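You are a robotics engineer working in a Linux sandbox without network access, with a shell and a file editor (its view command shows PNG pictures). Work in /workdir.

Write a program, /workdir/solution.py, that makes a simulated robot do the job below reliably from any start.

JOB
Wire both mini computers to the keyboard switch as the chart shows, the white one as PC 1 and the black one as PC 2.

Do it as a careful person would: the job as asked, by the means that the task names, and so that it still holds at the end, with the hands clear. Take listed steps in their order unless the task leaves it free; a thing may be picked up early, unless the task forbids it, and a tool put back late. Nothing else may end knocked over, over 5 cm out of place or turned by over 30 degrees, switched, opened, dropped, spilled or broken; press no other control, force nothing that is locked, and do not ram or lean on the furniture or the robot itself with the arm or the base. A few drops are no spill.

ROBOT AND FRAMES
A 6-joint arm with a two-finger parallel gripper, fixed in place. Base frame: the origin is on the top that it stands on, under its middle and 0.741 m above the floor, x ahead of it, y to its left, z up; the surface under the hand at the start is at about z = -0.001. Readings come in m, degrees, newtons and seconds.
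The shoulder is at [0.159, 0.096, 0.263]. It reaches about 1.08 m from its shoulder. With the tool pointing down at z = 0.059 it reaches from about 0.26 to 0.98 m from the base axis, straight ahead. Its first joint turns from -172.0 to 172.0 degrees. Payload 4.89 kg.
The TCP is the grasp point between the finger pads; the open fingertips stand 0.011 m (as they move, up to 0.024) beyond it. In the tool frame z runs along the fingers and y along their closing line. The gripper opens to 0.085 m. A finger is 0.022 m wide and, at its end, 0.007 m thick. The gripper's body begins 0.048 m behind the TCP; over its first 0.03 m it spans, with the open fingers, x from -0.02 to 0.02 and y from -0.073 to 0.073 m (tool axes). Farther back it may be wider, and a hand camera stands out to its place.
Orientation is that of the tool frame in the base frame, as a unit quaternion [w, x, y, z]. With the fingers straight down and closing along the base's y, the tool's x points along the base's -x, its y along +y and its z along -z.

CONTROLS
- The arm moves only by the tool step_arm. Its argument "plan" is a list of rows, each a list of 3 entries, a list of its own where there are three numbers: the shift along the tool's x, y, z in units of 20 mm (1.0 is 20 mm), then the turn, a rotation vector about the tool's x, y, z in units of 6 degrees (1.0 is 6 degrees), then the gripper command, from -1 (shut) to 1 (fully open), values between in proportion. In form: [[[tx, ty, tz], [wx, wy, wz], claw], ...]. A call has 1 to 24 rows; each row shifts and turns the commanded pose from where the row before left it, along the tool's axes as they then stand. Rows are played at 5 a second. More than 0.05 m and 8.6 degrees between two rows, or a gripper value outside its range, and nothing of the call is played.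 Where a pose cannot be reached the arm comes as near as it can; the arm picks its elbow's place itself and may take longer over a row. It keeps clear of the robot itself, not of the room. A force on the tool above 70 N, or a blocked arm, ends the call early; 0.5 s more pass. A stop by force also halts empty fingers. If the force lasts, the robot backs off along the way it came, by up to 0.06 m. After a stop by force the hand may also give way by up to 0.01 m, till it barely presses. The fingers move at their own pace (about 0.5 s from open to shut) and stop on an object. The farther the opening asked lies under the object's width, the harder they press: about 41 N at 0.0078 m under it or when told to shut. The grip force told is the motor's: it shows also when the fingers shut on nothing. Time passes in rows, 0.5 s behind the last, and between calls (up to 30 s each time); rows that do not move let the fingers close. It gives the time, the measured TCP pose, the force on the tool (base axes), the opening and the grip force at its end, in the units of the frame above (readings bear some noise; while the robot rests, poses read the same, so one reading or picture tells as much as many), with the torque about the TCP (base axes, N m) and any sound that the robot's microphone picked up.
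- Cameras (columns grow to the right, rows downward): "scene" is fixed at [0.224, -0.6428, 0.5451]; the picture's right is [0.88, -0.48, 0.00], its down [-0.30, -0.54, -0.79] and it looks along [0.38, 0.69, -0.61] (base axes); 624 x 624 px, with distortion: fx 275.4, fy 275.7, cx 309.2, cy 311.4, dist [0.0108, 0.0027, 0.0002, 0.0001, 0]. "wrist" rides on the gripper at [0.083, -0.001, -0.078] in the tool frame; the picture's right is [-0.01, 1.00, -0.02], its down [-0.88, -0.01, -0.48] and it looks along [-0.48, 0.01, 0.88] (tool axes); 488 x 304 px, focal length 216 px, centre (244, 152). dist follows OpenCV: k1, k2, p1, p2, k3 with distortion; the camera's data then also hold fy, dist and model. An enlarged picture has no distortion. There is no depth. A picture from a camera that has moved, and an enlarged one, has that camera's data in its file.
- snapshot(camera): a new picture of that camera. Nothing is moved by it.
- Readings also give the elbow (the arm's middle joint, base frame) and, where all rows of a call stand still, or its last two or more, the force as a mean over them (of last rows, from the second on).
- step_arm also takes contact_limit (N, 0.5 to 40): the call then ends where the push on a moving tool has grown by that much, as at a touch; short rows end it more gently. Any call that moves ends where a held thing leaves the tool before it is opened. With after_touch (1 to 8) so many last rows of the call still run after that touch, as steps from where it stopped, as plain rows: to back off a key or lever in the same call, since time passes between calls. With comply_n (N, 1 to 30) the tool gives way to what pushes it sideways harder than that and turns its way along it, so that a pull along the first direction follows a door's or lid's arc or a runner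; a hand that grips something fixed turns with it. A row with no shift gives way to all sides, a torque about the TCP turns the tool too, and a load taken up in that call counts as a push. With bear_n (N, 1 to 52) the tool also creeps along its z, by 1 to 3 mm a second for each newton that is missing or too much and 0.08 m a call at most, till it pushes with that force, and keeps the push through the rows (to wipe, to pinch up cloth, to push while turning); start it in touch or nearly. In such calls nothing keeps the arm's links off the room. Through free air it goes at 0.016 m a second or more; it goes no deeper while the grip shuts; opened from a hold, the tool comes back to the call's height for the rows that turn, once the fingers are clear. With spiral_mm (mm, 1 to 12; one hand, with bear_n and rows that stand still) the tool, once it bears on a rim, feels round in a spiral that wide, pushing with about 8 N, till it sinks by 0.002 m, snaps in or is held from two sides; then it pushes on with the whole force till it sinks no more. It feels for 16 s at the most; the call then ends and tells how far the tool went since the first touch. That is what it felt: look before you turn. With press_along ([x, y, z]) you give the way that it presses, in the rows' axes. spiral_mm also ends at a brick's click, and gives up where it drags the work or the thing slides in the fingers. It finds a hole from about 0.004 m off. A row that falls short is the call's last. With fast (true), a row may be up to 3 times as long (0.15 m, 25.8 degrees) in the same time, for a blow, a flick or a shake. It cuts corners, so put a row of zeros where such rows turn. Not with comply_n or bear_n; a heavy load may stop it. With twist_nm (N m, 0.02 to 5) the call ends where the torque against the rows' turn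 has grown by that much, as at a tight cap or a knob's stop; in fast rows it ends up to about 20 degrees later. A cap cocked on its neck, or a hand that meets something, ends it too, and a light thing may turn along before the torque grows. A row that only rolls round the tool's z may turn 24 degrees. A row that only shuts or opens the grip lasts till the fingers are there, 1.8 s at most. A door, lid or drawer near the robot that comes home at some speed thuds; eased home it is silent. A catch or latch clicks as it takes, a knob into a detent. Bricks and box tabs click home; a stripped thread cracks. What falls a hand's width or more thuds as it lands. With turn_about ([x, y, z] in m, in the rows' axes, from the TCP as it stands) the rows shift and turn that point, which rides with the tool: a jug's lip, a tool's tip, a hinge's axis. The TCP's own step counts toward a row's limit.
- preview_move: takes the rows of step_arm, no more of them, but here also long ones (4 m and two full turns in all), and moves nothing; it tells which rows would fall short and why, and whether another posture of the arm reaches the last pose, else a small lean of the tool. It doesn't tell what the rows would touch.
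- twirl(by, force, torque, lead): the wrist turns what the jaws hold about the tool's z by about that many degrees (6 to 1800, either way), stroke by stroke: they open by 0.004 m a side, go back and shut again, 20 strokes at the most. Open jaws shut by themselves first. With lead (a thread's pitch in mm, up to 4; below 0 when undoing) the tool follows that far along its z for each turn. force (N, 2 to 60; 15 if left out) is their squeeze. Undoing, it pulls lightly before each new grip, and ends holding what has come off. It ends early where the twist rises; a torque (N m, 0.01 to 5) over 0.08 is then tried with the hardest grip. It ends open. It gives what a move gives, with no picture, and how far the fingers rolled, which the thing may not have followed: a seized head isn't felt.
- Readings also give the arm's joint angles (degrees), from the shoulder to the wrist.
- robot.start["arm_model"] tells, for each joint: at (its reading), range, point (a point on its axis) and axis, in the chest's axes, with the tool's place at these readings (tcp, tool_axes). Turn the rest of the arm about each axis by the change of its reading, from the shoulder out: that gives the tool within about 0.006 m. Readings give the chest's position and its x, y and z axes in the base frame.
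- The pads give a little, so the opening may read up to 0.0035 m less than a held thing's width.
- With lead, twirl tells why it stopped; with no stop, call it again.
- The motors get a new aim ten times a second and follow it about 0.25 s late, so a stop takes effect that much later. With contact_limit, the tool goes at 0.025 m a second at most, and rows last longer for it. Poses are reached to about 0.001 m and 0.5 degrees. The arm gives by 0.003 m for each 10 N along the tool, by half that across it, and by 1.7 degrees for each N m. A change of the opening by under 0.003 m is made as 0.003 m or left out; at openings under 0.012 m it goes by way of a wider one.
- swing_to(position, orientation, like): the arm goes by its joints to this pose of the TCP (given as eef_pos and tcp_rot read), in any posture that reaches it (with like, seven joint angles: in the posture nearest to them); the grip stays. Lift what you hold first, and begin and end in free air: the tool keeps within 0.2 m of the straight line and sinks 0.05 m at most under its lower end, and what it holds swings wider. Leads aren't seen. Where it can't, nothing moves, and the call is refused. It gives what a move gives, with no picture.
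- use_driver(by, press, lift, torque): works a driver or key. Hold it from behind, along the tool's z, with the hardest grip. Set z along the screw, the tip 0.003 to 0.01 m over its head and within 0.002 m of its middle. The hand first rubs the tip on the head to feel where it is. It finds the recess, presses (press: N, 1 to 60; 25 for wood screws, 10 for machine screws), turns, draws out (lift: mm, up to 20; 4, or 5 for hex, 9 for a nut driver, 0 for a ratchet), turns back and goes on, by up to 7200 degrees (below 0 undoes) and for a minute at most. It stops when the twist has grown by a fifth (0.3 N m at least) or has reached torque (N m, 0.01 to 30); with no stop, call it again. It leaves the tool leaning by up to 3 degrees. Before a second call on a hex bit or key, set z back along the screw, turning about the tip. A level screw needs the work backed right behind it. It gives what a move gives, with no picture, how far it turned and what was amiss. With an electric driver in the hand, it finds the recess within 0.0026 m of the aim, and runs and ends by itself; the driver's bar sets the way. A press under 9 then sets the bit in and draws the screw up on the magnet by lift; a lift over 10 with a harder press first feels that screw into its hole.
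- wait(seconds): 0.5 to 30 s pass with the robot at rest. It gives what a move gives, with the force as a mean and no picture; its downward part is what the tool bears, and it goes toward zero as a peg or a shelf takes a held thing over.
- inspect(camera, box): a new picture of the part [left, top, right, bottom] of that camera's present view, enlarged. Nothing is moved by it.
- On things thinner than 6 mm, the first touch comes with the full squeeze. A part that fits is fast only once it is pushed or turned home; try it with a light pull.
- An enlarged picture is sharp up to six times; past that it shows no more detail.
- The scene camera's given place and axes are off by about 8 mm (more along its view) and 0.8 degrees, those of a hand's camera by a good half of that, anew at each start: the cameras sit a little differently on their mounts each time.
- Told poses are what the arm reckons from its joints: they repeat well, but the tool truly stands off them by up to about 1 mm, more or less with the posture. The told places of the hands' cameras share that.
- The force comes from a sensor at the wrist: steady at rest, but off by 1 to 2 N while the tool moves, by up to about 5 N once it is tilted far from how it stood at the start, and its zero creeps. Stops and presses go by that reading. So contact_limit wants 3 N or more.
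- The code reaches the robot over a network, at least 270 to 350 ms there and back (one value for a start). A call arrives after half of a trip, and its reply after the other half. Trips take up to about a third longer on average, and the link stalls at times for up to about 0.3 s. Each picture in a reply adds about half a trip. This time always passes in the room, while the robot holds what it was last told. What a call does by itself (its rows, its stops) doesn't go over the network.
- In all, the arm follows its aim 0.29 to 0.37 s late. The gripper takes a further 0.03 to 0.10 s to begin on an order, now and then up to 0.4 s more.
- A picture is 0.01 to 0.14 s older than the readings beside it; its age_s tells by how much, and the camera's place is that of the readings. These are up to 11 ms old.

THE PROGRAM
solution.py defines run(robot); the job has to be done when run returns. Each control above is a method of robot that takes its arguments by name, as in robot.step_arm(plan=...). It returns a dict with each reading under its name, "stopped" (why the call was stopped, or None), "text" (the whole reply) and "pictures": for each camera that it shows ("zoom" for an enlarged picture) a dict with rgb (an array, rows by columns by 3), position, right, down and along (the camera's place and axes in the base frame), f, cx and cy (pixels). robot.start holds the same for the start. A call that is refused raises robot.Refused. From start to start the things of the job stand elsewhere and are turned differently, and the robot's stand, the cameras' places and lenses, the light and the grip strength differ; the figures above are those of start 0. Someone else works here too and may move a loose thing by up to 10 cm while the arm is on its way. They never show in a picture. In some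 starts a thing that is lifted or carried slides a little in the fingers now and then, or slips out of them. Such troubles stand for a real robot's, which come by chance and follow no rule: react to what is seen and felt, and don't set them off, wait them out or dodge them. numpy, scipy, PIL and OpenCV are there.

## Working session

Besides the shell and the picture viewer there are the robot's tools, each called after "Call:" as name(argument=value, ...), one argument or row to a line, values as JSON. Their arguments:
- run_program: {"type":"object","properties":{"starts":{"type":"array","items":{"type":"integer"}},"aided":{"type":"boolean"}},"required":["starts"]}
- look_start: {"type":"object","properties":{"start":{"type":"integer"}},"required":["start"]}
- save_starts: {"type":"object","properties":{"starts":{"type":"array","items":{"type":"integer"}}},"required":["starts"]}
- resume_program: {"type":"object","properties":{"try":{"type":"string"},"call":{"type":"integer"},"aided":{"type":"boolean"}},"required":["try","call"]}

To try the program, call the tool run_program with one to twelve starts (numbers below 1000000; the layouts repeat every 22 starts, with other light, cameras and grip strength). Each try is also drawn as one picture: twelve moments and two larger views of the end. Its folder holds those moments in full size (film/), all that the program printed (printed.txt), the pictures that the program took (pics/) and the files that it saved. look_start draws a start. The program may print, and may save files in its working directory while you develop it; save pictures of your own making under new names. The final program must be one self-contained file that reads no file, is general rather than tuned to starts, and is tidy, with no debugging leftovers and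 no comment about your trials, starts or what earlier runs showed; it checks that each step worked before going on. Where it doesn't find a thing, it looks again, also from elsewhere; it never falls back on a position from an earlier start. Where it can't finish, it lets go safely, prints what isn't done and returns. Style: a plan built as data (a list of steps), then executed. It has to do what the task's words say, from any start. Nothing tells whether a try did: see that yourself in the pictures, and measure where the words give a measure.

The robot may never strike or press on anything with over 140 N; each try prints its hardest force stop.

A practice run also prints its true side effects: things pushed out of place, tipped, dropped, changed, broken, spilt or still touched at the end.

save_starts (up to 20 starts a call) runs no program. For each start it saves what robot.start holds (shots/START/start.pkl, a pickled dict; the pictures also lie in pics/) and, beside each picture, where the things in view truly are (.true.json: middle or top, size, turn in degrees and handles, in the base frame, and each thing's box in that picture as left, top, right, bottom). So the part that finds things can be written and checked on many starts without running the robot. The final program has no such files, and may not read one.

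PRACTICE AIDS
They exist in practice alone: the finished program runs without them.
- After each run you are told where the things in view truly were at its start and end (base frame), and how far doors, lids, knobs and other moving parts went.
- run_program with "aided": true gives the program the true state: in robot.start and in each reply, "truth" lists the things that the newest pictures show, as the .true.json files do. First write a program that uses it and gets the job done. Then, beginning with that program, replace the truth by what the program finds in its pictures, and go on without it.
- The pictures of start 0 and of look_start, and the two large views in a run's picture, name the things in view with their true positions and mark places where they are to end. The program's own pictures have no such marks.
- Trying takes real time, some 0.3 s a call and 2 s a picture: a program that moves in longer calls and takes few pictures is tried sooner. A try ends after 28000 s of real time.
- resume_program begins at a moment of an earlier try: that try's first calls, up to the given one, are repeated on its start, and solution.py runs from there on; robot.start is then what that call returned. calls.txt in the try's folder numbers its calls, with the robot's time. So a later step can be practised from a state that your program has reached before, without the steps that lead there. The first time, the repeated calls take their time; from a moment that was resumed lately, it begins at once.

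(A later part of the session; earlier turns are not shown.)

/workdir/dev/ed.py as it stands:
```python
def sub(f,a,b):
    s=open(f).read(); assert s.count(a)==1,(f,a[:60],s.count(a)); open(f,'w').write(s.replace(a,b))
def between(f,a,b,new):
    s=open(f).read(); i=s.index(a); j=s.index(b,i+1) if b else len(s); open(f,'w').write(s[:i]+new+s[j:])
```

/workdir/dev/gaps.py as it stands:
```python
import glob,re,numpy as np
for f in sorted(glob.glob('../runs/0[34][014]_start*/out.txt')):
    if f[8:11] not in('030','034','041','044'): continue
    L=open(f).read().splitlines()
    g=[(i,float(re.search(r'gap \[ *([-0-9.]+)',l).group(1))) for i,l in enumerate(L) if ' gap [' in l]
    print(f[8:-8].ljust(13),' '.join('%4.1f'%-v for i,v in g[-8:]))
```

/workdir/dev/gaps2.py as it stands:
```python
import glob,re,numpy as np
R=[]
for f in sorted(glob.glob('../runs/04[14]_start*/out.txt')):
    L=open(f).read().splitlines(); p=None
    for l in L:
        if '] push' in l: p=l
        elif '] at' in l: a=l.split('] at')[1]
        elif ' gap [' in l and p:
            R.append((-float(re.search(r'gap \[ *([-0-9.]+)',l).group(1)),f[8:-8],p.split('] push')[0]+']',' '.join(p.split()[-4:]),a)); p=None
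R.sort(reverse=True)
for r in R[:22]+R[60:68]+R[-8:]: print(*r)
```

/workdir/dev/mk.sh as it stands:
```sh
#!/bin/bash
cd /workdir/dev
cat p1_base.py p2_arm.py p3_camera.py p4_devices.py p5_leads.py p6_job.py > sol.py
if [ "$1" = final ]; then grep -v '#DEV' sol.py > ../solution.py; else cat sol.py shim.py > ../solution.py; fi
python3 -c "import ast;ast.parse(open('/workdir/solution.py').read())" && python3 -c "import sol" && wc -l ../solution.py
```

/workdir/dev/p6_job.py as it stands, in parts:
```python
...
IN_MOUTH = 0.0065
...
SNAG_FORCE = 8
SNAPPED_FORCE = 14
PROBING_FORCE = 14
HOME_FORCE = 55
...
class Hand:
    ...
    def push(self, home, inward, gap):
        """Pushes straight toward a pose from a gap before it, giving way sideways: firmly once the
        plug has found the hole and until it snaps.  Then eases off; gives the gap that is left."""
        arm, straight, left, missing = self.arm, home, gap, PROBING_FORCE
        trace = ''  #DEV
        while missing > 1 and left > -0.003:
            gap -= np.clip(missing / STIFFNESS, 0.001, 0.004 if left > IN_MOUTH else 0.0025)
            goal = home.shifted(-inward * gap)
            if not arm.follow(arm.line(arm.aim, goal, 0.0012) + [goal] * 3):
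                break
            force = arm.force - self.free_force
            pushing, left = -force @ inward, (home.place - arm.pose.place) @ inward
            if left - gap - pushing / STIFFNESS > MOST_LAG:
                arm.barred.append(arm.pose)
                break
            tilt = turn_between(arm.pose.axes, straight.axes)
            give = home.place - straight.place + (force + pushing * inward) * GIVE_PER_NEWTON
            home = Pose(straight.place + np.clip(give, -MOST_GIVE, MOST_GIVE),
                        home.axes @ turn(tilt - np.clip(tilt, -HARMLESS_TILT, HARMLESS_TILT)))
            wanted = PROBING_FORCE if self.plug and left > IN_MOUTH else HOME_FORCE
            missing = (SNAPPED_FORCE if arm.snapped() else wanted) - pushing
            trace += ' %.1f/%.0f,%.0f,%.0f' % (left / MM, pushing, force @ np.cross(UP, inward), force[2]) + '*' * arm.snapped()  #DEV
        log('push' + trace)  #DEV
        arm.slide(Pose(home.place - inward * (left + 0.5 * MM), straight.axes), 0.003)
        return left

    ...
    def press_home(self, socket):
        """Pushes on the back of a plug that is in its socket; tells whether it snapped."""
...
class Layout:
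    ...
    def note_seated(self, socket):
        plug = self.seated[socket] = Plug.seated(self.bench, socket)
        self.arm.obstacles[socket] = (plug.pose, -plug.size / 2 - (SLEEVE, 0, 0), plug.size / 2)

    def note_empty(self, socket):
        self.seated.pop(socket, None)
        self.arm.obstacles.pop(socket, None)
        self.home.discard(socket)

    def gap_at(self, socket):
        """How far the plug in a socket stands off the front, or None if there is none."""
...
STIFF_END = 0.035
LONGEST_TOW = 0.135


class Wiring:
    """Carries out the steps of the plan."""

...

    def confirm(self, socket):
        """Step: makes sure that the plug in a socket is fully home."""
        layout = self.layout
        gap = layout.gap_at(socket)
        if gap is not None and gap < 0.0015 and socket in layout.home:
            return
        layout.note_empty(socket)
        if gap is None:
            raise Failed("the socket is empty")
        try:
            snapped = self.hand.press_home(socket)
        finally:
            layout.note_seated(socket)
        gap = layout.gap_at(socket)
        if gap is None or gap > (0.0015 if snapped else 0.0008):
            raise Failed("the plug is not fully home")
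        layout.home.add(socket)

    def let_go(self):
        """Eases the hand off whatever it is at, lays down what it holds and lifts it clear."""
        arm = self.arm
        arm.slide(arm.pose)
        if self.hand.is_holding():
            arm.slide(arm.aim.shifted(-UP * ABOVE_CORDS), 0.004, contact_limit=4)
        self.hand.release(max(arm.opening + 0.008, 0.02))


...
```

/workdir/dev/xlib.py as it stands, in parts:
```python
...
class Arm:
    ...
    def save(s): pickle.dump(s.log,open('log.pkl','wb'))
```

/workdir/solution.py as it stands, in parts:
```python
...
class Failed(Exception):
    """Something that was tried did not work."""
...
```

```bash
cd /workdir/dev && mkdir -p bak45 && cp p?_*.py bak45/ && cp ../solution.py bak45/solution.py && python3 - <<'E'
from ed import *
f='p6_job.py'
sub(f,'SNAPPED_FORCE = 14\n','SEATING_EXCESS = 12\n')
sub(f,'''        """Pushes straight toward a pose from a gap before it, giving way sideways: firmly once the
        plug has found the hole and until it snaps.  Then eases off; gives the gap that is left."""
        arm, straight, left, missing = self.arm, home, gap, PROBING_FORCE
''','''        """Pushes straight toward a pose from a gap before it, giving way sideways: firmly once the
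        plug has found the hole and, after its snap, a little harder than its friction, so that it
        bottoms.  Then eases off; gives the gap that is left."""
        arm, straight, left, missing, friction = self.arm, home, gap, PROBING_FORCE, 0
''')
sub(f,'''            wanted = PROBING_FORCE if self.plug and left > IN_MOUTH else HOME_FORCE
            missing = (SNAPPED_FORCE if arm.snapped() else wanted) - pushing
''','''            if arm.snapped():
                missing = min(friction + SEATING_EXCESS, HOME_FORCE) - pushing
            else:
                friction = max(friction, pushing)
                missing = (PROBING_FORCE if self.plug and left > IN_MOUTH else HOME_FORCE) - pushing
''')
between(f,'    def confirm(self, socket):','    def let_go(self','''    def confirm(self, socket):
        """Step: makes sure that the plug in a socket is fully home."""
        layout = self.layout
        gap, snapped = layout.gap_at(socket), socket in layout.home
        if gap is not None and gap < FLUSH_GAP and snapped:
            return
        layout.note_empty(socket)
        if gap is None:
            raise Failed("the socket is empty")
        try:
            snapped |= self.hand.press_home(socket)
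        finally:
            layout.note_seated(socket)
        gap = layout.gap_at(socket)
        if gap is None or gap > (SNAPPED_GAP if snapped else SILENT_GAP):
            raise Failed("the plug is not fully home")
        layout.home.add(socket)

''')
sub(f,'LONGEST_TOW = 0.135\n','LONGEST_TOW = 0.135\nFLUSH_GAP = 0.0004\nSILENT_GAP = 0.0008\nSNAPPED_GAP = 0.0015\n')
E
./mk.sh
```

```text
1988 ../solution.py
```

Call:
run_program(
  starts=[3,77,88,21,17,78],
)

```text
start 3: the program ran to its end; ended at 908 s after 464 calls; force stops 0; side effects: none; picture: runs/046_start3/film.png
truly, at the start (base frame, m): red video lead middle [0.277, 0.302, -0.005]; red video plug middle [0.184, 0.2, -0.002], turned 126.0 degrees; red video plug middle [0.15, 0.342, -0.002], turned 88.0 degrees; blue usb lead middle [0.298, 0.452, -0.005]; blue usb plug middle [0.18, 0.396, -0.003], turned 94.0 degrees; blue usb plug middle [0.185, 0.501, -0.003], turned 97.0 degrees; red video lead middle [0.219, 0.686, -0.005]; red video plug middle [0.16, 0.592, -0.002], turned 133.0 degrees; red video plug middle [0.11, 0.617, -0.002], turned 130.0 degrees; blue usb lead middle [0.159, 0.872, -0.005]; blue usb plug middle [0.13, 0.738, -0.003], turned 161.0 degrees; blue usb plug middle [0.067, 0.807, -0.003], turned 163.0 degrees; wiring chart middle [-0.155, 0.468, 0.129], turned 93.0 degrees
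truly, at the end (base frame, m): red video lead middle [0.196, 0.329, 0.01]; red video plug middle [0.087, 0.234, 0.029], turned 91.0 degrees; red video plug middle [0.084, 0.418, 0.029], turned 91.0 degrees; blue usb lead middle [0.194, 0.368, 0.012]; blue usb plug middle [0.085, 0.279, 0.029], turned 91.0 degrees; blue usb plug middle [0.082, 0.461, 0.029], turned 91.0 degrees; red video lead middle [0.19, 0.613, 0.01]; red video plug middle [0.081, 0.521, 0.029], turned 91.0 degrees; red video plug middle [0.076, 0.704, 0.029], turned 91.0 degrees; blue usb lead middle [0.188, 0.653, 0.012]; blue usb plug middle [0.079, 0.564, 0.029], turned 91.0 degrees; blue usb plug middle [0.074, 0.748, 0.029], turned 91.0 degrees; wiring chart middle [-0.155, 0.468, 0.129], turned 93.0 degrees
Done: all eight plugs are home.
real 856 cpu 38

start 77: the program ran to its end; ended at 911 s after 465 calls; force stops 0; side effects: none; picture: runs/046_start77/film.png
truly, at the start (base frame, m): red video lead middle [0.36, 0.062, 0.002]; red video plug middle [0.263, 0.152, 0.005], turned 42.0 degrees; red video plug middle [0.324, 0.168, 0.005], turned 40.0 degrees; blue usb lead middle [0.453, 0.128, 0.001]; blue usb plug middle [0.351, 0.173, 0.004], turned 48.0 degrees; blue usb plug middle [0.378, 0.239, 0.004], turned 42.0 degrees; red video lead middle [0.548, 0.24, 0.002]; red video plug middle [0.432, 0.268, 0.005], turned 63.0 degrees; red video plug middle [0.452, 0.317, 0.005], turned 59.0 degrees; blue usb lead middle [0.725, 0.232, 0.001]; blue usb plug middle [0.651, 0.31, 0.004], turned -1.0 degrees; blue usb plug middle [0.723, 0.362, 0.004], turned -16.0 degrees
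truly, at the end (base frame, m): red video lead middle [0.339, 0.115, 0.017]; red video plug middle [0.2, 0.143, 0.038], turned 41.0 degrees; red video plug middle [0.339, 0.262, 0.038], turned 41.0 degrees; blue usb lead middle [0.378, 0.15, 0.019]; blue usb plug middle [0.235, 0.174, 0.038], turned 41.0 degrees; blue usb plug middle [0.372, 0.292, 0.038], turned 41.0 degrees; red video lead middle [0.563, 0.309, 0.018]; red video plug middle [0.419, 0.332, 0.038], turned 41.0 degrees; red video plug middle [0.556, 0.45, 0.038], turned 41.0 degrees; blue usb lead middle [0.603, 0.347, 0.017]; blue usb plug middle [0.453, 0.362, 0.038], turned 41.0 degrees; blue usb plug middle [0.591, 0.481, 0.038], turned 41.0 degrees; wiring chart middle [0.264, 0.52, 0.14], turned 43.0 degrees
Done: all eight plugs are home.
real 883 cpu 46

start 88: the program ran to its end; ended at 943 s after 490 calls; force stops 0; side effects: none; picture: runs/046_start88/film.png
truly, at the start (base frame, m): red video lead middle [0.207, -0.296, 0.001]; red video plug middle [0.273, -0.165, 0.005], turned -42.0 degrees; red video plug middle [0.301, -0.269, 0.005], turned -15.0 degrees; blue usb lead middle [0.373, -0.242, 0.001]; blue usb plug middle [0.328, -0.122, 0.004], turned 10.0 degrees; blue usb plug middle [0.418, -0.127, 0.004], turned -16.0 degrees; red video lead middle [0.541, -0.248, 0.003]; red video plug middle [0.505, -0.127, 0.005], turned -11.0 degrees; red video plug middle [0.59, -0.138, 0.005], turned 2.0 degrees; blue usb lead middle [0.634, -0.325, 0.001]; blue usb plug middle [0.584, -0.196, 0.004], turned 12.0 degrees; blue usb plug middle [0.733, -0.23, 0.004], turned -31.0 degrees; wiring chart middle [0.471, 0.138, 0.13], turned -3.0 degrees
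truly, at the end (base frame, m): red video lead middle [0.284, -0.214, 0.017]; red video plug middle [0.206, -0.098, 0.036], turned -3.0 degrees; red video plug middle [0.39, -0.109, 0.036], turned -3.0 degrees; blue usb lead middle [0.34, -0.216, 0.017]; blue usb plug middle [0.251, -0.1, 0.037], turned -3.0 degrees; blue usb plug middle [0.433, -0.111, 0.036], turned -3.0 degrees; red video lead middle [0.583, -0.23, 0.019]; red video plug middle [0.493, -0.115, 0.036], turned -3.0 degrees; red video plug middle [0.675, -0.125, 0.036], turned -4.0 degrees; blue usb lead middle [0.617, -0.232, 0.017]; blue usb plug middle [0.536, -0.117, 0.036], turned -3.0 degrees; blue usb plug middle [0.72, -0.127, 0.037], turned -3.0 degrees; wiring chart middle [0.471, 0.138, 0.13], turned -3.0 degrees
Done: all eight plugs are home.
real 880 cpu 37

start 21: the program ran to its end; ended at 928 s after 458 calls; force stops 0; side effects: none; picture: runs/046_start21/film.png
truly, at the start (base frame, m): red video lead middle [0.207, -0.328, -0.003]; red video plug middle [0.197, -0.249, 0.0], turned -56.0 degrees; red video plug middle [0.255, -0.195, 0.0], turned -18.0 degrees; blue usb lead middle [0.436, -0.272, 0.002]; blue usb plug middle [0.321, -0.18, -0.001], turned 46.0 degrees; blue usb plug middle [0.421, -0.196, 0.002], turned 36.0 degrees; red video lead middle [0.509, -0.277, -0.002]; red video plug middle [0.472, -0.16, 0.001], turned 1.0 degrees; red video plug middle [0.544, -0.159, 0.0], turned 0.0 degrees; blue usb lead middle [0.591, -0.291, -0.001]; blue usb plug middle [0.646, -0.196, -0.001], turned -62.0 degrees; blue usb plug middle [0.71, -0.231, -0.001], turned -51.0 degrees
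truly, at the end (base frame, m): red video lead middle [0.278, -0.181, 0.013]; red video plug middle [0.181, -0.071, 0.032], turned 0.0 degrees; red video plug middle [0.365, -0.07, 0.032], turned 0.0 degrees; blue usb lead middle [0.349, -0.163, 0.013]; blue usb plug middle [0.226, -0.069, 0.032], turned 1.0 degrees; blue usb plug middle [0.408, -0.069, 0.032], turned 0.0 degrees; red video lead middle [0.527, -0.167, 0.012]; red video plug middle [0.468, -0.069, 0.032], turned 0.0 degrees; red video plug middle [0.651, -0.067, 0.032], turned 0.0 degrees; blue usb lead middle [0.604, -0.178, 0.014]; blue usb plug middle [0.512, -0.068, 0.032], turned 0.0 degrees; blue usb plug middle [0.696, -0.066, 0.032], turned 0.0 degrees
Done: all eight plugs are home.
real 922 cpu 44

start 17: the program ran to its end; ended at 822 s after 442 calls; force stops 0; side effects: none; picture: runs/046_start17/film.png
truly, at the start (base frame, m): red video lead middle [0.276, 0.161, 0.002]; red video plug middle [0.126, 0.14, 0.005], turned 92.0 degrees; red video plug middle [0.204, 0.202, 0.005], turned 113.0 degrees; blue usb lead middle [0.293, 0.361, 0.002]; blue usb plug middle [0.164, 0.309, 0.004], turned 91.0 degrees; blue usb plug middle [0.187, 0.408, 0.004], turned 103.0 degrees; red video lead middle [0.316, 0.604, 0.002]; red video plug middle [0.225, 0.515, 0.005], turned 139.0 degrees; red video plug middle [0.193, 0.61, 0.005], turned 112.0 degrees; blue usb lead middle [0.284, 0.682, 0.002]; blue usb plug middle [0.164, 0.64, 0.004], turned 114.0 degrees; blue usb plug middle [0.173, 0.685, 0.004], turned 97.0 degrees
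truly, at the end (base frame, m): red video lead middle [0.269, 0.31, 0.019]; red video plug middle [0.157, 0.22, 0.038], turned 90.0 degrees; red video plug middle [0.158, 0.403, 0.038], turned 90.0 degrees; blue usb lead middle [0.269, 0.356, 0.018]; blue usb plug middle [0.156, 0.266, 0.038], turned 90.0 degrees; blue usb plug middle [0.158, 0.447, 0.038], turned 90.0 degrees; red video lead middle [0.271, 0.593, 0.018]; red video plug middle [0.159, 0.509, 0.038], turned 90.0 degrees; red video plug middle [0.16, 0.69, 0.038], turned 90.0 degrees; blue usb lead middle [0.27, 0.645, 0.019]; blue usb plug middle [0.158, 0.553, 0.038], turned 90.0 degrees; blue usb plug middle [0.159, 0.736, 0.038], turned 89.0 degrees
Done: all eight plugs are home.
real 770 cpu 43

start 78: the program ran to its end; ended at 924 s after 490 calls; force stops 0; side effects: none; picture: runs/046_start78/film.png
truly, at the start (base frame, m): red video lead middle [0.361, 0.227, 0.0]; red video plug middle [0.21, 0.204, 0.003], turned 93.0 degrees; red video plug middle [0.294, 0.315, 0.003], turned 85.0 degrees; blue usb lead middle [0.32, 0.404, 0.0]; blue usb plug middle [0.22, 0.35, 0.002], turned 91.0 degrees; blue usb plug middle [0.189, 0.41, 0.002], turned 105.0 degrees; red video lead middle [0.391, 0.508, 0.001]; red video plug middle [0.311, 0.405, 0.004], turned 130.0 degrees; red video plug middle [0.256, 0.517, 0.003], turned 112.0 degrees; blue usb lead middle [0.369, 0.766, 0.0]; blue usb plug middle [0.283, 0.702, 0.002], turned 104.0 degrees; blue usb plug middle [0.253, 0.712, 0.002], turned 127.0 degrees
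truly, at the end (base frame, m): red video lead middle [0.283, 0.291, 0.016]; red video lead middle [0.299, 0.585, 0.017]; red video plug middle [0.183, 0.505, 0.037], turned 87.0 degrees; red video plug middle [0.192, 0.684, 0.037], turned 87.0 degrees; blue usb lead middle [0.301, 0.636, 0.017]; blue usb plug middle [0.184, 0.55, 0.037], turned 87.0 degrees; blue usb plug middle [0.193, 0.731, 0.037], turned 87.0 degrees
Done: all eight plugs are home.
real 919 cpu 56
```

```bash
cd /workdir/dev; sed -i "s#'../runs/0\[34\]\[014\]_start\*/out.txt'#'../runs/%s_start*/out.txt'%__import__('sys').argv[1]#; /not in('030'/d" gaps.py; sed -i "s#'../runs/04\[14\]_start\*/out.txt'#'../runs/%s_start*/out.txt'%__import__('sys').argv[1]#; s/R\[:22\]+R\[60:68\]+R\[-8:\]/R[:14]+R[-5:]/; s/\[-4:\]/[-6:]/" gaps2.py; python3 gaps.py 046; python3 gaps2.py 046; grep -c "] push" ../runs/046_*/out.txt; grep -h -E "heard|stopped" ../runs/046_*/out.txt; grep -E "push|gap" ../runs/046_start21/out.txt | head -5
```

```text
046_start17   -0.8 -0.8 -1.1 -0.9 -1.0 -0.8 -0.9 -0.6
046_start21   -0.7 -0.5 -1.0 -0.7 -0.7 -1.0 -0.3 -0.7
046_start3    -0.6 -0.6 -0.4 -0.7 -0.1 -0.5 -0.9 -0.6
046_start77   -0.9 -0.7 -0.6 -0.5 -0.3 -0.7 -0.8 -0.8
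046_start78   -1.0 -0.8 -0.9 -0.7 -0.9 -0.8 -0.7 -0.7
046_start88   -0.5 -0.8 -0.6 -0.6 -0.4 -0.4 -0.5 -0.6
0.9 046_start88 [284 550] 5.6/10,1,2 5.4/15,1,1 1.0/13,-0,0 0.8/15,1,1* 0.5/23,-1,-1* 0.3/28,3,-2*  [-0.8  0.1  0.2]
0.6 046_start77 [328 659] 6.3/10,2,-0 6.1/15,1,-1 1.7/14,0,-2 1.2/15,1,-1* 0.7/25,3,-1* 0.8/27,3,-0*  [-1.2 -0.2 -0.6]
0.4 046_start3 [255 491] 6.0/10,-0,-1 5.8/15,0,-2 0.9/12,-0,-2* 0.8/15,0,-1* 0.5/24,1,-2* 0.5/27,2,-1*  [-0.8  0.1 -0. ]
-0.2 046_start88 [245 472] 5.7/20,1,0 2.6/22,1,-0 -0.3/15,1,1* -0.4/21,-1,-0* -0.5/28,-0,-1* -0.6/34,1,-2*  [ 0.1 -0.1  0.2]
-0.3 046_start88 [350 683] 3.7/16,1,1 3.5/23,-0,-1 -0.5/19,0,-0* -0.6/25,1,-0* -0.8/32,-0,-2* -0.7/34,2,-2*  [ 0.3 -0.4  0.2]
-0.3 046_start88 [163 308] 2.3/18,1,0 2.1/25,2,-1 2.0/33,1,-3 0.1/35,2,-4* 0.1/43,5,-4* 0.1/44,2,-5*  [-0.2 -0.3 -0.3]
-0.4 046_start77 [430 861] 6.1/10,2,-0 3.8/11,2,-1 3.7/17,2,-1 -0.4/18,4,1* -0.4/21,2,-2* -0.6/30,4,0*  [ 0.2 -0.2 -0.3]
-0.4 046_start77 [391 784] 5.6/9,3,3 3.7/10,1,-0 0.5/12,1,2* 0.2/16,1,-0* -1.0/19,0,-1* -1.0/23,1,-2*  [0.6 0.1 0.4]
-0.4 046_start21 [384 795] 3.8/11,2,-2 3.6/16,2,-2 -0.0/13,2,-0* -0.1/19,2,-0* -0.2/25,2,-1* -0.3/28,1,-2*  [-0.2  0.2 -0.5]
-0.5 046_start88 [414 813] 4.1/11,0,1 3.9/19,2,0 -0.3/15,1,-1* -0.4/21,-0,-1* -0.5/27,2,-2* -0.6/31,1,-3*  [ 0.1 -0.6  0.3]
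-0.5 046_start88 [204 388] 4.0/17,1,-1 -0.5/14,0,-1* -0.6/18,2,-1* -0.8/24,3,-2* -0.8/28,3,-3* -0.8/32,2,-4*  [ 0.4 -0.6  0.2]
-0.5 046_start78 [268 510] 3.4/10,-1,1 0.1/11,-0,0* -0.4/12,-1,0* -0.5/18,-0,-0* -0.6/20,0,-0* -0.6/23,1,-0*  [0.3 0.3 0.4]
-0.5 046_start21 [305 630] 5.6/9,2,-0 4.2/10,2,0 1.3/10,2,3 -0.4/12,2,3* -0.5/15,2,3* -0.6/23,5,2*  [0.2 0.2 0.3]
-0.5 046_start21 [266 550] 3.9/15,3,0 3.3/23,5,-1 -0.1/19,3,-2* -0.2/26,4,-3* -0.3/31,5,-4* -0.3/34,5,-5*  [-0.1 -0.2 -0.4]
-1.0 046_start17 [327 617] 1.4/11,1,-3 1.2/14,2,-3 -0.7/16,2,-0* -0.8/22,2,-1* -0.9/24,2,-2* -0.9/27,3,-2*  [ 0.5 -0.2 -0.6]
-1.0 046_start17 [138 244] 1.2/13,1,0 1.0/16,1,1 0.7/24,1,-1 -1.0/27,1,-3* -1.0/34,4,-3* -0.9/37,1,-5*  [ 0.7  0.1 -0.1]
-1.1 046_start78 [98 165] 2.9/22,1,-1 2.5/29,4,-1 -0.6/26,1,-3* -0.6/32,2,-3* -0.7/39,4,-4* -0.8/42,2,-5*  [ 0.5  0.1 -0.7]
-1.1 046_start77 [249 503] 5.1/20,-0,-1 0.9/19,2,1 -1.0/15,0,-0* -1.2/23,2,2* -1.2/29,2,1* -1.2/31,1,0*  [ 0.8 -0.4 -0.1]
-1.1 046_start17 [179 329] 4.0/17,2,-4 3.7/24,4,-3 -0.5/22,2,-3* -0.5/25,3,-3* -0.6/34,4,-5* -0.6/36,4,-7*  [ 0.3 -0.2 -0.5]
../runs/046_start17/out.txt:8
../runs/046_start21/out.txt:9
../runs/046_start3/out.txt:9
../runs/046_start77/out.txt:9
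../runs/046_start78/out.txt:8
../runs/046_start88/out.txt:10
[131 270] heard: pop
[103 183] heard: pop
[122 246] push 6.7/2,0,-0 5.4/7,-0,-1 4.1/11,3,-2 1.5/10,3,1 -0.9/11,3,2* -1.0/15,4,-3* -1.0/22,4,-1* -1.1/24,1,-1*
[147 306] push 7.2/2,1,1 5.9/7,0,-1 4.6/12,4,-1 0.8/11,3,-1* -0.6/13,4,-1* -0.6/18,4,-2* -0.6/23,5,-2*
[154 322] gap [ 0.6 -0.3] 0.9 
[186 385] push 6.7/0,-0,-0 4.1/6,3,1 3.1/10,3,0 1.8/12,3,0 -1.1/13,2,-0* -1.5/17,3,1* -1.6/26,3,0*
[193 400] gap [ 1.  -0.4] 0.91 
```

```bash
cd /workdir/runs; grep -A5 "^\[284 550\] push" 046_start88/out.txt | cut -c1-200; grep -A5 "^\[328 659\] push" 046_start77/out.txt | cut -c1-200; grep -A5 "^\[255 491\] push" 046_start3/out.txt | cut -c1-200
```

```text
[284 550] push 7.6/3,-0,2 5.6/10,1,2 5.4/15,1,1 1.0/13,-0,0 0.8/15,1,1* 0.5/23,-1,-1* 0.3/28,3,-2*
[285 552] at [-0.8  0.1  0.2]
[291 565] gap [-0.9  0.3] 0.88 
[308 601] push 5.8/-0,0,-0 3.6/-0,0,-0 0.9/3,-1,-1 0.5/10,1,0 0.3/14,1,-0 -0.0/24,2,-2 -0.0/27,3,-0 -1.3/33,3,-2 -1.2/40,5,-2 -1.6/45,2,-1 -1.6/51,4,-1 -1.5/55,3,-2
[316 617] gap [0.6 0.1] 0.88 
[321 624] survey S(2/43) S(2/78) S(1/46) 1.33(2/62)
[328 659] push 8.2/3,-1,-1 6.3/10,2,-0 6.1/15,1,-1 1.7/14,0,-2 1.2/15,1,-1* 0.7/25,3,-1* 0.8/27,3,-0*
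[329 661] at [-1.2 -0.2 -0.6]
[335 674] gap [-0.6  0. ] 0.9 
[351 708] push 5.6/-0,0,-0 2.8/-0,1,0 1.0/1,0,-0 0.6/8,2,-1 0.3/14,2,0 -0.1/22,2,0 -0.4/29,4,-0 -1.3/35,3,-3 -1.4/41,3,-4 -1.5/47,5,-4 -1.5/56,4,-7
[359 724] gap [0.6 0.3] 0.9 
[364 730] survey S(2/39) S(2/40) S(3/75) 1.29(2/63)
[255 491] push 7.7/5,1,-0 6.0/10,-0,-1 5.8/15,0,-2 0.9/12,-0,-2* 0.8/15,0,-1* 0.5/24,1,-2* 0.5/27,2,-1*
[256 492] at [-0.8  0.1 -0. ]
[262 505] gap [-0.4 -0. ] 0.9 
[279 541] push 5.7/-0,-1,-0 2.6/-0,-0,0 0.9/0,-1,0 0.2/9,-1,-2 -0.1/14,-1,-1 -0.4/21,0,-1 -0.7/26,-0,-0 -1.5/32,1,-2 -1.8/40,2,-3 -1.7/47,3,-8 -1.7/52,4,-5 -1.9/56,3,-7
[287 558] gap [0.6 0.2] 0.9 
[292 565] survey S(3/24) S(3/61) S(2/41) 1.34(3/23)
```

```bash
cd /workdir/dev; sed -i 's/^FLUSH_GAP = 0.0004/FLUSH_GAP = 0.0002/' p6_job.py; ./mk.sh final; awk 'length>104' ../solution.py; grep -n -E "log\(|dev_|SPY|SNAPPED_FORCE|trace \+" ../solution.py; diff bak45/solution.py ../solution.py; md5sum ../solution.py
```

```text
1910 ../solution.py
1136c1136
< SNAPPED_FORCE = 14
---
> SEATING_EXCESS = 12
1283,1284c1283,1285
<         plug has found the hole and until it snaps.  Then eases off; gives the gap that is left."""
<         arm, straight, left, missing = self.arm, home, gap, PROBING_FORCE
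---
>         plug has found the hole and, after its snap, a little harder than its friction, so that it
>         bottoms.  Then eases off; gives the gap that is left."""
>         arm, straight, left, missing, friction = self.arm, home, gap, PROBING_FORCE, 0
1299,1300c1300,1304
<             wanted = PROBING_FORCE if self.plug and left > IN_MOUTH else HOME_FORCE
<             missing = (SNAPPED_FORCE if arm.snapped() else wanted) - pushing
---
>             if arm.snapped():
>                 missing = min(friction + SEATING_EXCESS, HOME_FORCE) - pushing
>             else:
>                 friction = max(friction, pushing)
>                 missing = (PROBING_FORCE if self.plug and left > IN_MOUTH else HOME_FORCE) - pushing
1560a1565,1567
> FLUSH_GAP = 0.0002
> SILENT_GAP = 0.0008
> SNAPPED_GAP = 0.0015
1815,1816c1822,1823
<         gap = layout.gap_at(socket)
<         if gap is not None and gap < 0.0015 and socket in layout.home:
---
>         gap, snapped = layout.gap_at(socket), socket in layout.home
>         if gap is not None and gap < FLUSH_GAP and snapped:
1822c1829
<             snapped = self.hand.press_home(socket)
---
>             snapped |= self.hand.press_home(socket)
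1826c1833
<         if gap is None or gap > (0.0015 if snapped else 0.0008):
---
>         if gap is None or gap > (SNAPPED_GAP if snapped else SILENT_GAP):
2a2cd15c799415401847ecd13619991c  ../solution.py
```

Call:
run_program(
  starts=[112,113,114,115,116,117,118,119,120,121,132,153],
)

```text
start 112: the program ran to its end; ended at 896 s after 493 calls; force stops 0; side effects: none; picture: runs/047_start112/film.png
truly, at the start (base frame, m): red video lead middle [0.197, -0.303, 0.002]; red video plug middle [0.216, -0.187, 0.006], turned -23.0 degrees; red video plug middle [0.288, -0.21, 0.006], turned -41.0 degrees; blue usb lead middle [0.405, -0.189, 0.002]; blue usb plug middle [0.45, -0.082, 0.005], turned -51.0 degrees; blue usb plug middle [0.487, -0.102, 0.005], turned -29.0 degrees; red video lead middle [0.633, -0.181, 0.002]; red video plug middle [0.537, -0.127, 0.006], turned 5.0 degrees; red video plug middle [0.62, -0.034, 0.006], turned 24.0 degrees; blue usb lead middle [0.769, -0.173, 0.002]; blue usb plug middle [0.692, -0.08, 0.005], turned 12.0 degrees; blue usb plug middle [0.826, -0.036, 0.005], turned -19.0 degrees; wiring chart middle [0.531, 0.204, 0.125], turned 2.0 degrees
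truly, at the end (base frame, m): red video lead middle [0.329, -0.152, 0.018]; red video plug middle [0.238, -0.041, 0.038], turned 0.0 degrees; red video plug middle [0.422, -0.041, 0.038], turned 0.0 degrees; blue usb lead middle [0.379, -0.151, 0.018]; blue usb plug middle [0.284, -0.04, 0.038], turned 0.0 degrees; blue usb plug middle [0.465, -0.04, 0.037], turned 0.0 degrees; red video lead middle [0.62, -0.151, 0.018]; red video plug middle [0.527, -0.04, 0.038], turned 0.0 degrees; red video plug middle [0.708, -0.039, 0.038], turned 0.0 degrees; blue usb lead middle [0.665, -0.15, 0.019]; blue usb plug middle [0.57, -0.039, 0.038], turned 0.0 degrees; blue usb plug middle [0.754, -0.038, 0.038], turned 0.0 degrees; wiring chart middle [0.531, 0.204, 0.125], turned 2.0 degrees
Done: all eight plugs are home.

start 113: the program ran to its end; ended at 801 s after 434 calls; force stops 0; side effects: none; picture: runs/047_start113/film.png
truly, at the start (base frame, m): red video lead middle [0.277, 0.303, -0.005]; red video plug middle [0.184, 0.2, -0.002], turned 126.0 degrees; red video plug middle [0.15, 0.343, -0.002], turned 89.0 degrees; blue usb lead middle [0.298, 0.452, -0.005]; blue usb plug middle [0.18, 0.396, -0.003], turned 94.0 degrees; blue usb plug middle [0.185, 0.501, -0.003], turned 98.0 degrees; red video lead middle [0.219, 0.686, -0.005]; red video plug middle [0.159, 0.592, -0.002], turned 132.0 degrees; red video plug middle [0.11, 0.617, -0.002], turned 132.0 degrees; blue usb lead middle [0.159, 0.872, -0.005]; blue usb plug middle [0.13, 0.738, -0.003], turned 161.0 degrees; blue usb plug middle [0.067, 0.807, -0.003], turned 163.0 degrees; wiring chart middle [-0.155, 0.468, 0.129], turned 93.0 degrees
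truly, at the end (base frame, m): red video lead middle [0.195, 0.336, 0.01]; red video plug middle [0.087, 0.234, 0.029], turned 91.0 degrees; red video plug middle [0.084, 0.419, 0.029], turned 91.0 degrees; blue usb lead middle [0.192, 0.361, 0.011]; blue usb plug middle [0.085, 0.278, 0.029], turned 91.0 degrees; blue usb plug middle [0.082, 0.461, 0.029], turned 91.0 degrees; red video lead middle [0.19, 0.613, 0.01]; red video plug middle [0.081, 0.521, 0.029], turned 91.0 degrees; red video plug middle [0.076, 0.703, 0.029], turned 91.0 degrees; blue usb lead middle [0.188, 0.653, 0.012]; blue usb plug middle [0.079, 0.564, 0.029], turned 91.0 degrees; blue usb plug middle [0.074, 0.748, 0.03], turned 91.0 degrees; wiring chart middle [-0.155, 0.468, 0.129], turned 93.0 degrees
Done: all eight plugs are home.

start 114: the program ran to its end; ended at 1175 s after 599 calls; force stops 0; side effects: none; picture: runs/047_start114/film.png
truly, at the start (base frame, m): red video lead middle [0.38, -0.345, 0.002]; red video plug middle [0.297, -0.227, 0.005], turned 43.0 degrees; red video plug middle [0.378, -0.259, 0.005], turned 47.0 degrees; blue usb lead middle [0.44, -0.199, 0.002]; blue usb plug middle [0.368, -0.092, 0.004], turned 29.0 degrees; blue usb plug middle [0.417, -0.09, 0.004], turned 28.0 degrees; red video lead middle [0.556, -0.211, 0.002]; red video plug middle [0.528, -0.116, 0.005], turned -32.0 degrees; red video plug middle [0.56, -0.082, 0.005], turned 9.0 degrees; blue usb lead middle [0.717, -0.138, 0.002]; blue usb plug middle [0.705, -0.036, 0.004], turned -28.0 degrees; blue usb plug middle [0.793, -0.017, 0.004], turned -24.0 degrees; wiring chart middle [0.372, 0.18, 0.125], turned -1.0 degrees
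truly, at the end (base frame, m): red video lead middle [0.332, -0.166, 0.019]; red video plug middle [0.236, -0.064, 0.037], turned 6.0 degrees; red video plug middle [0.419, -0.047, 0.037], turned 5.0 degrees; blue usb lead middle [0.387, -0.161, 0.018]; blue usb plug middle [0.281, -0.059, 0.037], turned 5.0 degrees; blue usb plug middle [0.463, -0.042, 0.037], turned 5.0 degrees; red video lead middle [0.628, -0.139, 0.017]; red video plug middle [0.523, -0.037, 0.037], turned 5.0 degrees; red video plug middle [0.704, -0.02, 0.037], turned 5.0 degrees; blue usb lead middle [0.67, -0.134, 0.019]; blue usb plug middle [0.566, -0.032, 0.037], turned 5.0 degrees; blue usb plug middle [0.749, -0.014, 0.037], turned 5.0 degrees
the video socket of the white computer: the plug did not go in
Done: all eight plugs are home.

start 115: the program ran to its end; ended at 815 s after 458 calls; force stops 0; side effects: none; picture: runs/047_start115/film.png
truly, at the start (base frame, m): red video lead middle [0.344, 0.036, -0.002]; red video plug middle [0.233, 0.079, 0.002], turned 21.0 degrees; red video plug middle [0.279, 0.144, 0.002], turned 57.0 degrees; blue usb lead middle [0.516, 0.25, -0.002]; blue usb plug middle [0.377, 0.217, 0.001], turned 102.0 degrees; blue usb plug middle [0.431, 0.276, 0.001], turned 130.0 degrees; red video lead middle [0.594, 0.343, -0.002]; red video plug middle [0.472, 0.366, 0.002], turned 62.0 degrees; red video plug middle [0.505, 0.43, 0.002], turned 62.0 degrees; blue usb lead middle [0.659, 0.33, -0.001]; blue usb plug middle [0.531, 0.373, 0.001], turned 59.0 degrees; blue usb plug middle [0.638, 0.464, 0.001], turned 20.0 degrees
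truly, at the end (base frame, m): red video lead middle [0.345, 0.123, 0.016]; red video plug middle [0.199, 0.139, 0.035], turned 44.0 degrees; red video plug middle [0.331, 0.264, 0.036], turned 44.0 degrees; blue usb lead middle [0.371, 0.15, 0.016]; blue usb plug middle [0.233, 0.172, 0.035], turned 44.0 degrees; blue usb plug middle [0.363, 0.296, 0.035], turned 43.0 degrees; red video lead middle [0.55, 0.318, 0.016]; red video plug middle [0.409, 0.339, 0.035], turned 45.0 degrees; red video plug middle [0.539, 0.463, 0.035], turned 44.0 degrees; blue usb lead middle [0.585, 0.354, 0.016]; blue usb plug middle [0.441, 0.371, 0.035], turned 44.0 degrees; blue usb plug middle [0.572, 0.497, 0.035], turned 43.0 degrees
Done: all eight plugs are home.

start 116: the program ran to its end; ended at 782 s after 432 calls; force stops 0; side effects: none; picture: runs/047_start116/film.png
truly, at the start (base frame, m): red video lead middle [0.385, 0.095, -0.007]; red video plug middle [0.259, 0.112, -0.003], turned 87.0 degrees; red video plug middle [0.324, 0.211, -0.003], turned 44.0 degrees; blue usb lead middle [0.514, 0.126, -0.007]; blue usb plug middle [0.399, 0.173, -0.004], turned 51.0 degrees; blue usb plug middle [0.444, 0.229, -0.004], turned 51.0 degrees; red video lead middle [0.498, 0.197, -0.004]; red video plug middle [0.517, 0.318, -0.003], turned -27.0 degrees; red video plug middle [0.542, 0.302, -0.003], turned -12.0 degrees; blue usb lead middle [0.723, 0.478, -0.007]; blue usb plug middle [0.591, 0.452, -0.004], turned 85.0 degrees
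truly, at the end (base frame, m): red video lead middle [0.348, 0.121, 0.035]; red video plug middle [0.21, 0.152, 0.03], turned 40.0 degrees; red video plug middle [0.35, 0.268, 0.03], turned 39.0 degrees; blue usb lead middle [0.387, 0.154, 0.01]; blue usb plug middle [0.245, 0.183, 0.03], turned 40.0 degrees; blue usb plug middle [0.384, 0.297, 0.03], turned 40.0 degrees; red video lead middle [0.572, 0.306, 0.009]; red video plug middle [0.433, 0.336, 0.029], turned 40.0 degrees; red video plug middle [0.572, 0.451, 0.03], turned 40.0 degrees; blue usb lead middle [0.608, 0.337, 0.011]; blue usb plug middle [0.467, 0.366, 0.03], turned 40.0 degrees; blue usb plug middle [0.607, 0.482, 0.03], turned 39.0 degrees; wiring chart middle [0.221, 0.483, 0.133], turned 39.0 degrees
Done: all eight plugs are home.

start 117: the program ran to its end; ended at 748 s after 430 calls; force stops 0; side effects: none; picture: runs/047_start117/film.png
truly, at the start (base frame, m): red video lead middle [0.316, 0.325, -0.002]; red video plug middle [0.268, 0.22, 0.002], turned 165.0 degrees; red video plug middle [0.18, 0.303, 0.002], turned 103.0 degrees; blue usb lead middle [0.221, 0.393, -0.002]; blue usb plug middle [0.085, 0.371, 0.001], turned 89.0 degrees; blue usb plug middle [0.13, 0.476, 0.001], turned 66.0 degrees; red video lead middle [0.227, 0.638, -0.002]; red video plug middle [0.161, 0.579, 0.002], turned 89.0 degrees; red video plug middle [0.087, 0.6, 0.002], turned 119.0 degrees; blue usb lead middle [0.283, 0.791, -0.002]; blue usb plug middle [0.188, 0.701, 0.001], turned 110.0 degrees; blue usb plug middle [0.166, 0.78, 0.001], turned 115.0 degrees
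truly, at the end (base frame, m): red video lead middle [0.212, 0.311, 0.015]; red video plug middle [0.105, 0.224, 0.035], turned 92.0 degrees; red video plug middle [0.098, 0.407, 0.035], turned 92.0 degrees; blue usb lead middle [0.21, 0.368, 0.015]; blue usb plug middle [0.102, 0.27, 0.035], turned 92.0 degrees; blue usb plug middle [0.096, 0.451, 0.034], turned 92.0 degrees; red video lead middle [0.203, 0.606, 0.014]; red video plug middle [0.095, 0.513, 0.034], turned 92.0 degrees; red video plug middle [0.088, 0.694, 0.035], turned 92.0 degrees; blue usb lead middle [0.199, 0.658, 0.015]; blue usb plug middle [0.092, 0.557, 0.035], turned 92.0 degrees; blue usb plug middle [0.085, 0.74, 0.034], turned 92.0 degrees; wiring chart middle [-0.144, 0.562, 0.123], turned 90.0 degrees
Done: all eight plugs are home.

start 118: the program ran to its end; ended at 760 s after 407 calls; force stops 0; side effects: none; picture: runs/047_start118/film.png
truly, at the start (base frame, m): red video lead middle [0.408, 0.107, -0.003]; red video plug middle [0.276, 0.121, 0.0], turned 70.0 degrees; red video plug middle [0.334, 0.192, 0.0], turned 98.0 degrees; blue usb lead middle [0.372, 0.421, -0.003]; blue usb plug middle [0.323, 0.317, -0.001], turned 153.0 degrees; blue usb plug middle [0.262, 0.353, -0.001], turned 133.0 degrees; red video lead middle [0.383, 0.534, -0.003]; red video plug middle [0.278, 0.476, 0.0], turned 101.0 degrees; red video plug middle [0.255, 0.536, 0.0], turned 103.0 degrees; blue usb lead middle [0.469, 0.671, -0.003]; blue usb plug middle [0.352, 0.624, -0.001], turned 83.0 degrees; blue usb plug middle [0.352, 0.683, -0.001], turned 106.0 degrees
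truly, at the end (base frame, m): red video lead middle [0.319, 0.243, 0.014]; red video plug middle [0.199, 0.177, 0.034], turned 83.0 degrees; red video plug middle [0.221, 0.358, 0.034], turned 83.0 degrees; blue usb lead middle [0.325, 0.296, 0.013]; blue usb plug middle [0.204, 0.225, 0.034], turned 83.0 degrees; blue usb plug middle [0.226, 0.403, 0.034], turned 83.0 degrees; red video lead middle [0.357, 0.541, 0.014]; red video plug middle [0.235, 0.466, 0.034], turned 83.0 degrees; red video plug middle [0.256, 0.644, 0.034], turned 83.0 degrees; blue usb lead middle [0.362, 0.595, 0.014]; blue usb plug middle [0.239, 0.511, 0.034], turned 83.0 degrees; blue usb plug middle [0.261, 0.691, 0.034], turned 83.0 degrees; wiring chart middle [-0.007, 0.534, 0.126], turned 88.0 degrees
Done: all eight plugs are home.

start 119: the program ran to its end; ended at 884 s after 454 calls; force stops 0; side effects: none; picture: runs/047_start119/film.png
truly, at the start (base frame, m): red video lead middle [0.224, 0.328, -0.006]; red video plug middle [0.155, 0.222, -0.002], turned 120.0 degrees; red video plug middle [0.102, 0.294, -0.002], turned 131.0 degrees; blue usb lead middle [0.321, 0.396, -0.006]; blue usb plug middle [0.175, 0.418, -0.003], turned 90.0 degrees; blue usb plug middle [0.256, 0.436, -0.003], turned 98.0 degrees; red video lead middle [0.256, 0.644, -0.006]; red video plug middle [0.163, 0.573, -0.002], turned 98.0 degrees; red video plug middle [0.12, 0.663, -0.002], turned 107.0 degrees; blue usb lead middle [0.193, 0.855, -0.006]; blue usb plug middle [0.105, 0.765, -0.003], turned 125.0 degrees; blue usb plug middle [0.085, 0.815, -0.003], turned 123.0 degrees; wiring chart middle [-0.144, 0.474, 0.125], turned 84.0 degrees
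truly, at the end (base frame, m): red video lead middle [0.204, 0.363, 0.011]; red video plug middle [0.09, 0.449, 0.029], turned 91.0 degrees; blue usb lead middle [0.201, 0.405, 0.01]; blue usb plug middle [0.088, 0.493, 0.03], turned 92.0 degrees; red video lead middle [0.195, 0.643, 0.01]; red video plug middle [0.087, 0.554, 0.03], turned 92.0 degrees; red video plug middle [0.08, 0.735, 0.03], turned 92.0 degrees; blue usb lead middle [0.192, 0.695, 0.011]; blue usb plug middle [0.084, 0.598, 0.03], turned 92.0 degrees; blue usb plug middle [0.078, 0.781, 0.03], turned 92.0 degrees; wiring chart middle [-0.144, 0.474, 0.125], turned 84.0 degrees
Done: all eight plugs are home.

start 120: the program ran to its end; ended at 862 s after 454 calls; force stops 0; side effects: none; picture: runs/047_start120/film.png
truly, at the start (base frame, m): red video lead middle [0.265, -0.28, -0.003]; red video plug middle [0.207, -0.138, 0.0], turned 12.0 degrees; red video plug middle [0.383, -0.208, 0.0], turned -37.0 degrees; blue usb lead middle [0.506, -0.202, -0.003]; blue usb plug middle [0.422, -0.11, -0.001], turned 25.0 degrees; blue usb plug middle [0.488, -0.079, -0.001], turned 25.0 degrees; red video lead middle [0.587, -0.213, -0.001]; red video plug middle [0.547, -0.108, 0.001], turned -31.0 degrees; red video plug middle [0.632, -0.087, 0.0], turned 6.0 degrees; blue usb lead middle [0.727, -0.176, -0.003]; blue usb plug middle [0.73, -0.113, -0.001], turned -57.0 degrees; blue usb plug middle [0.784, -0.039, -0.001], turned -35.0 degrees; wiring chart middle [0.572, 0.206, 0.122], turned 8.0 degrees
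truly, at the end (base frame, m): red video lead middle [0.352, -0.17, 0.013]; red video plug middle [0.258, -0.064, 0.033], turned 3.0 degrees; red video plug middle [0.44, -0.053, 0.034], turned 3.0 degrees; blue usb lead middle [0.403, -0.167, 0.014]; blue usb plug middle [0.305, -0.06, 0.033], turned 4.0 degrees; blue usb plug middle [0.484, -0.05, 0.033], turned 3.0 degrees; red video lead middle [0.645, -0.153, 0.013]; red video plug middle [0.547, -0.047, 0.033], turned 3.0 degrees; red video plug middle [0.727, -0.036, 0.033], turned 3.0 degrees; blue usb lead middle [0.696, -0.148, 0.014]; blue usb plug middle [0.592, -0.043, 0.033], turned 3.0 degrees; blue usb plug middle [0.774, -0.033, 0.033], turned 3.0 degrees; wiring chart middle [0.572, 0.206, 0.122], turned 8.0 degrees
Done: all eight plugs are home.

start 121: the program ran to its end; ended at 878 s after 456 calls; force stops 0; side effects: none; picture: runs/047_start121/film.png
truly, at the start (base frame, m): red video lead middle [0.36, 0.063, 0.002]; red video plug middle [0.263, 0.152, 0.005], turned 46.0 degrees; red video plug middle [0.324, 0.168, 0.005], turned 40.0 degrees; blue usb lead middle [0.453, 0.128, 0.001]; blue usb plug middle [0.352, 0.173, 0.004], turned 49.0 degrees; blue usb plug middle [0.377, 0.24, 0.004], turned 40.0 degrees; red video lead middle [0.55, 0.238, 0.002]; red video plug middle [0.432, 0.268, 0.005], turned 66.0 degrees; red video plug middle [0.457, 0.318, 0.005], turned 54.0 degrees; blue usb lead middle [0.724, 0.232, 0.001]; blue usb plug middle [0.651, 0.309, 0.004], turned -2.0 degrees; blue usb plug middle [0.725, 0.36, 0.004], turned -21.0 degrees; wiring chart middle [0.264, 0.52, 0.14], turned 43.0 degrees
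truly, at the end (base frame, m): red video lead middle [0.338, 0.115, 0.017]; red video plug middle [0.2, 0.143, 0.037], turned 41.0 degrees; red video plug middle [0.339, 0.262, 0.038], turned 41.0 degrees; blue usb lead middle [0.378, 0.149, 0.019]; blue usb plug middle [0.235, 0.174, 0.038], turned 41.0 degrees; blue usb plug middle [0.372, 0.292, 0.038], turned 40.0 degrees; red video lead middle [0.56, 0.306, 0.018]; red video plug middle [0.419, 0.332, 0.038], turned 41.0 degrees; red video plug middle [0.556, 0.45, 0.038], turned 41.0 degrees; blue usb lead middle [0.603, 0.347, 0.017]; blue usb plug middle [0.452, 0.362, 0.038], turned 41.0 degrees; blue usb plug middle [0.59, 0.481, 0.038], turned 41.0 degrees; wiring chart middle [0.264, 0.52, 0.14], turned 43.0 degrees
Done: all eight plugs are home.

start 132: the program ran to its end; ended at 884 s after 464 calls; force stops 0; side effects: none; picture: runs/047_start132/film.png
truly, at the start (base frame, m): red video lead middle [0.207, -0.296, 0.001]; red video plug middle [0.273, -0.165, 0.005], turned -42.0 degrees; red video plug middle [0.302, -0.268, 0.005], turned -17.0 degrees; blue usb lead middle [0.373, -0.241, 0.001]; blue usb plug middle [0.328, -0.122, 0.004], turned 10.0 degrees; blue usb plug middle [0.418, -0.126, 0.004], turned -15.0 degrees; red video lead middle [0.541, -0.247, 0.003]; red video plug middle [0.505, -0.127, 0.005], turned -12.0 degrees; red video plug middle [0.59, -0.138, 0.005], turned 2.0 degrees; blue usb lead middle [0.64, -0.322, 0.001]; blue usb plug middle [0.585, -0.195, 0.004], turned 10.0 degrees; blue usb plug middle [0.731, -0.221, 0.004], turned -24.0 degrees
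truly, at the end (base frame, m): red video lead middle [0.284, -0.214, 0.017]; red video plug middle [0.206, -0.098, 0.036], turned -3.0 degrees; red video plug middle [0.39, -0.109, 0.036], turned -3.0 degrees; blue usb lead middle [0.34, -0.216, 0.017]; blue usb plug middle [0.251, -0.1, 0.037], turned -3.0 degrees; blue usb plug middle [0.433, -0.111, 0.036], turned -3.0 degrees; red video lead middle [0.583, -0.23, 0.019]; red video plug middle [0.493, -0.115, 0.036], turned -3.0 degrees; red video plug middle [0.675, -0.125, 0.036], turned -3.0 degrees; blue usb lead middle [0.617, -0.232, 0.017]; blue usb plug middle [0.536, -0.117, 0.036], turned -3.0 degrees; blue usb plug middle [0.72, -0.127, 0.036], turned -3.0 degrees; wiring chart middle [0.471, 0.138, 0.13], turned -3.0 degrees
Done: all eight plugs are home.

start 153: the program ran to its end; ended at 867 s after 469 calls; force stops 1, the hardest at 73 N; side effects: none; picture: runs/047_start153/film.png
truly, at the start (base frame, m): red video lead middle [0.207, -0.328, -0.003]; red video plug middle [0.197, -0.248, 0.0], turned -55.0 degrees; red video plug middle [0.255, -0.195, 0.0], turned -18.0 degrees; blue usb lead middle [0.439, -0.276, 0.002]; blue usb plug middle [0.328, -0.186, -0.001], turned 44.0 degrees; blue usb plug middle [0.428, -0.189, 0.002], turned 25.0 degrees; red video lead middle [0.509, -0.277, -0.002]; red video plug middle [0.472, -0.16, 0.001], turned 1.0 degrees; red video plug middle [0.544, -0.159, 0.0], turned 0.0 degrees; blue usb lead middle [0.591, -0.291, -0.001]; blue usb plug middle [0.646, -0.196, -0.001], turned -61.0 degrees; blue usb plug middle [0.71, -0.231, -0.001], turned -50.0 degrees; wiring chart middle [0.389, 0.154, 0.119], turned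 -7.0 degrees
truly, at the end (base frame, m): red video lead middle [0.278, -0.181, 0.012]; red video plug middle [0.181, -0.071, 0.032], turned 0.0 degrees; red video plug middle [0.365, -0.07, 0.032], turned 0.0 degrees; blue usb lead middle [0.349, -0.163, 0.013]; blue usb plug middle [0.226, -0.069, 0.032], turned 1.0 degrees; blue usb plug middle [0.408, -0.069, 0.032], turned 0.0 degrees; red video lead middle [0.527, -0.167, 0.013]; red video plug middle [0.469, -0.069, 0.032], turned 0.0 degrees; red video plug middle [0.651, -0.067, 0.032], turned 0.0 degrees; blue usb lead middle [0.604, -0.178, 0.014]; blue usb plug middle [0.512, -0.068, 0.032], turned 0.0 degrees; blue usb plug middle [0.696, -0.066, 0.032], turned 0.0 degrees; wiring chart middle [0.389, 0.154, 0.119], turned -7.0 degrees
Done: all eight plugs are home.
```

```bash
cd /workdir/runs; md5sum ../solution.py 047_start153/solution.py; python3 - <<'E'
import glob,numpy as np
from PIL import Image,ImageDraw
rows=[]
for s in (112,113,114,115,116,117,118,119,120,121,132,153):
    fs=sorted(glob.glob(f'047_start{s}/pics/*_zoom.png'))[-8:]
    ims=[Image.open(f).convert('RGB').resize((176,110)) for f in fs]
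    r=Image.fromarray(np.hstack(ims)); ImageDraw.Draw(r).text((2,2),str(s),fill=(255,255,0)); rows.append(np.array(r))
Image.fromarray(np.vstack(rows)).save('/tmp/ends47.png')
Image.open('047_start116/film.png').crop((0,600,1280,1000)).save('/tmp/e116.png')
E
grep -v -E "s (step_arm|wait|inspect)$" 047_start153/calls.txt | cut -c1-200 | grep -v -i "contact\|touch" | head -12
```

```text
2a2cd15c799415401847ecd13619991c  ../solution.py
2a2cd15c799415401847ecd13619991c  047_start153/solution.py
```

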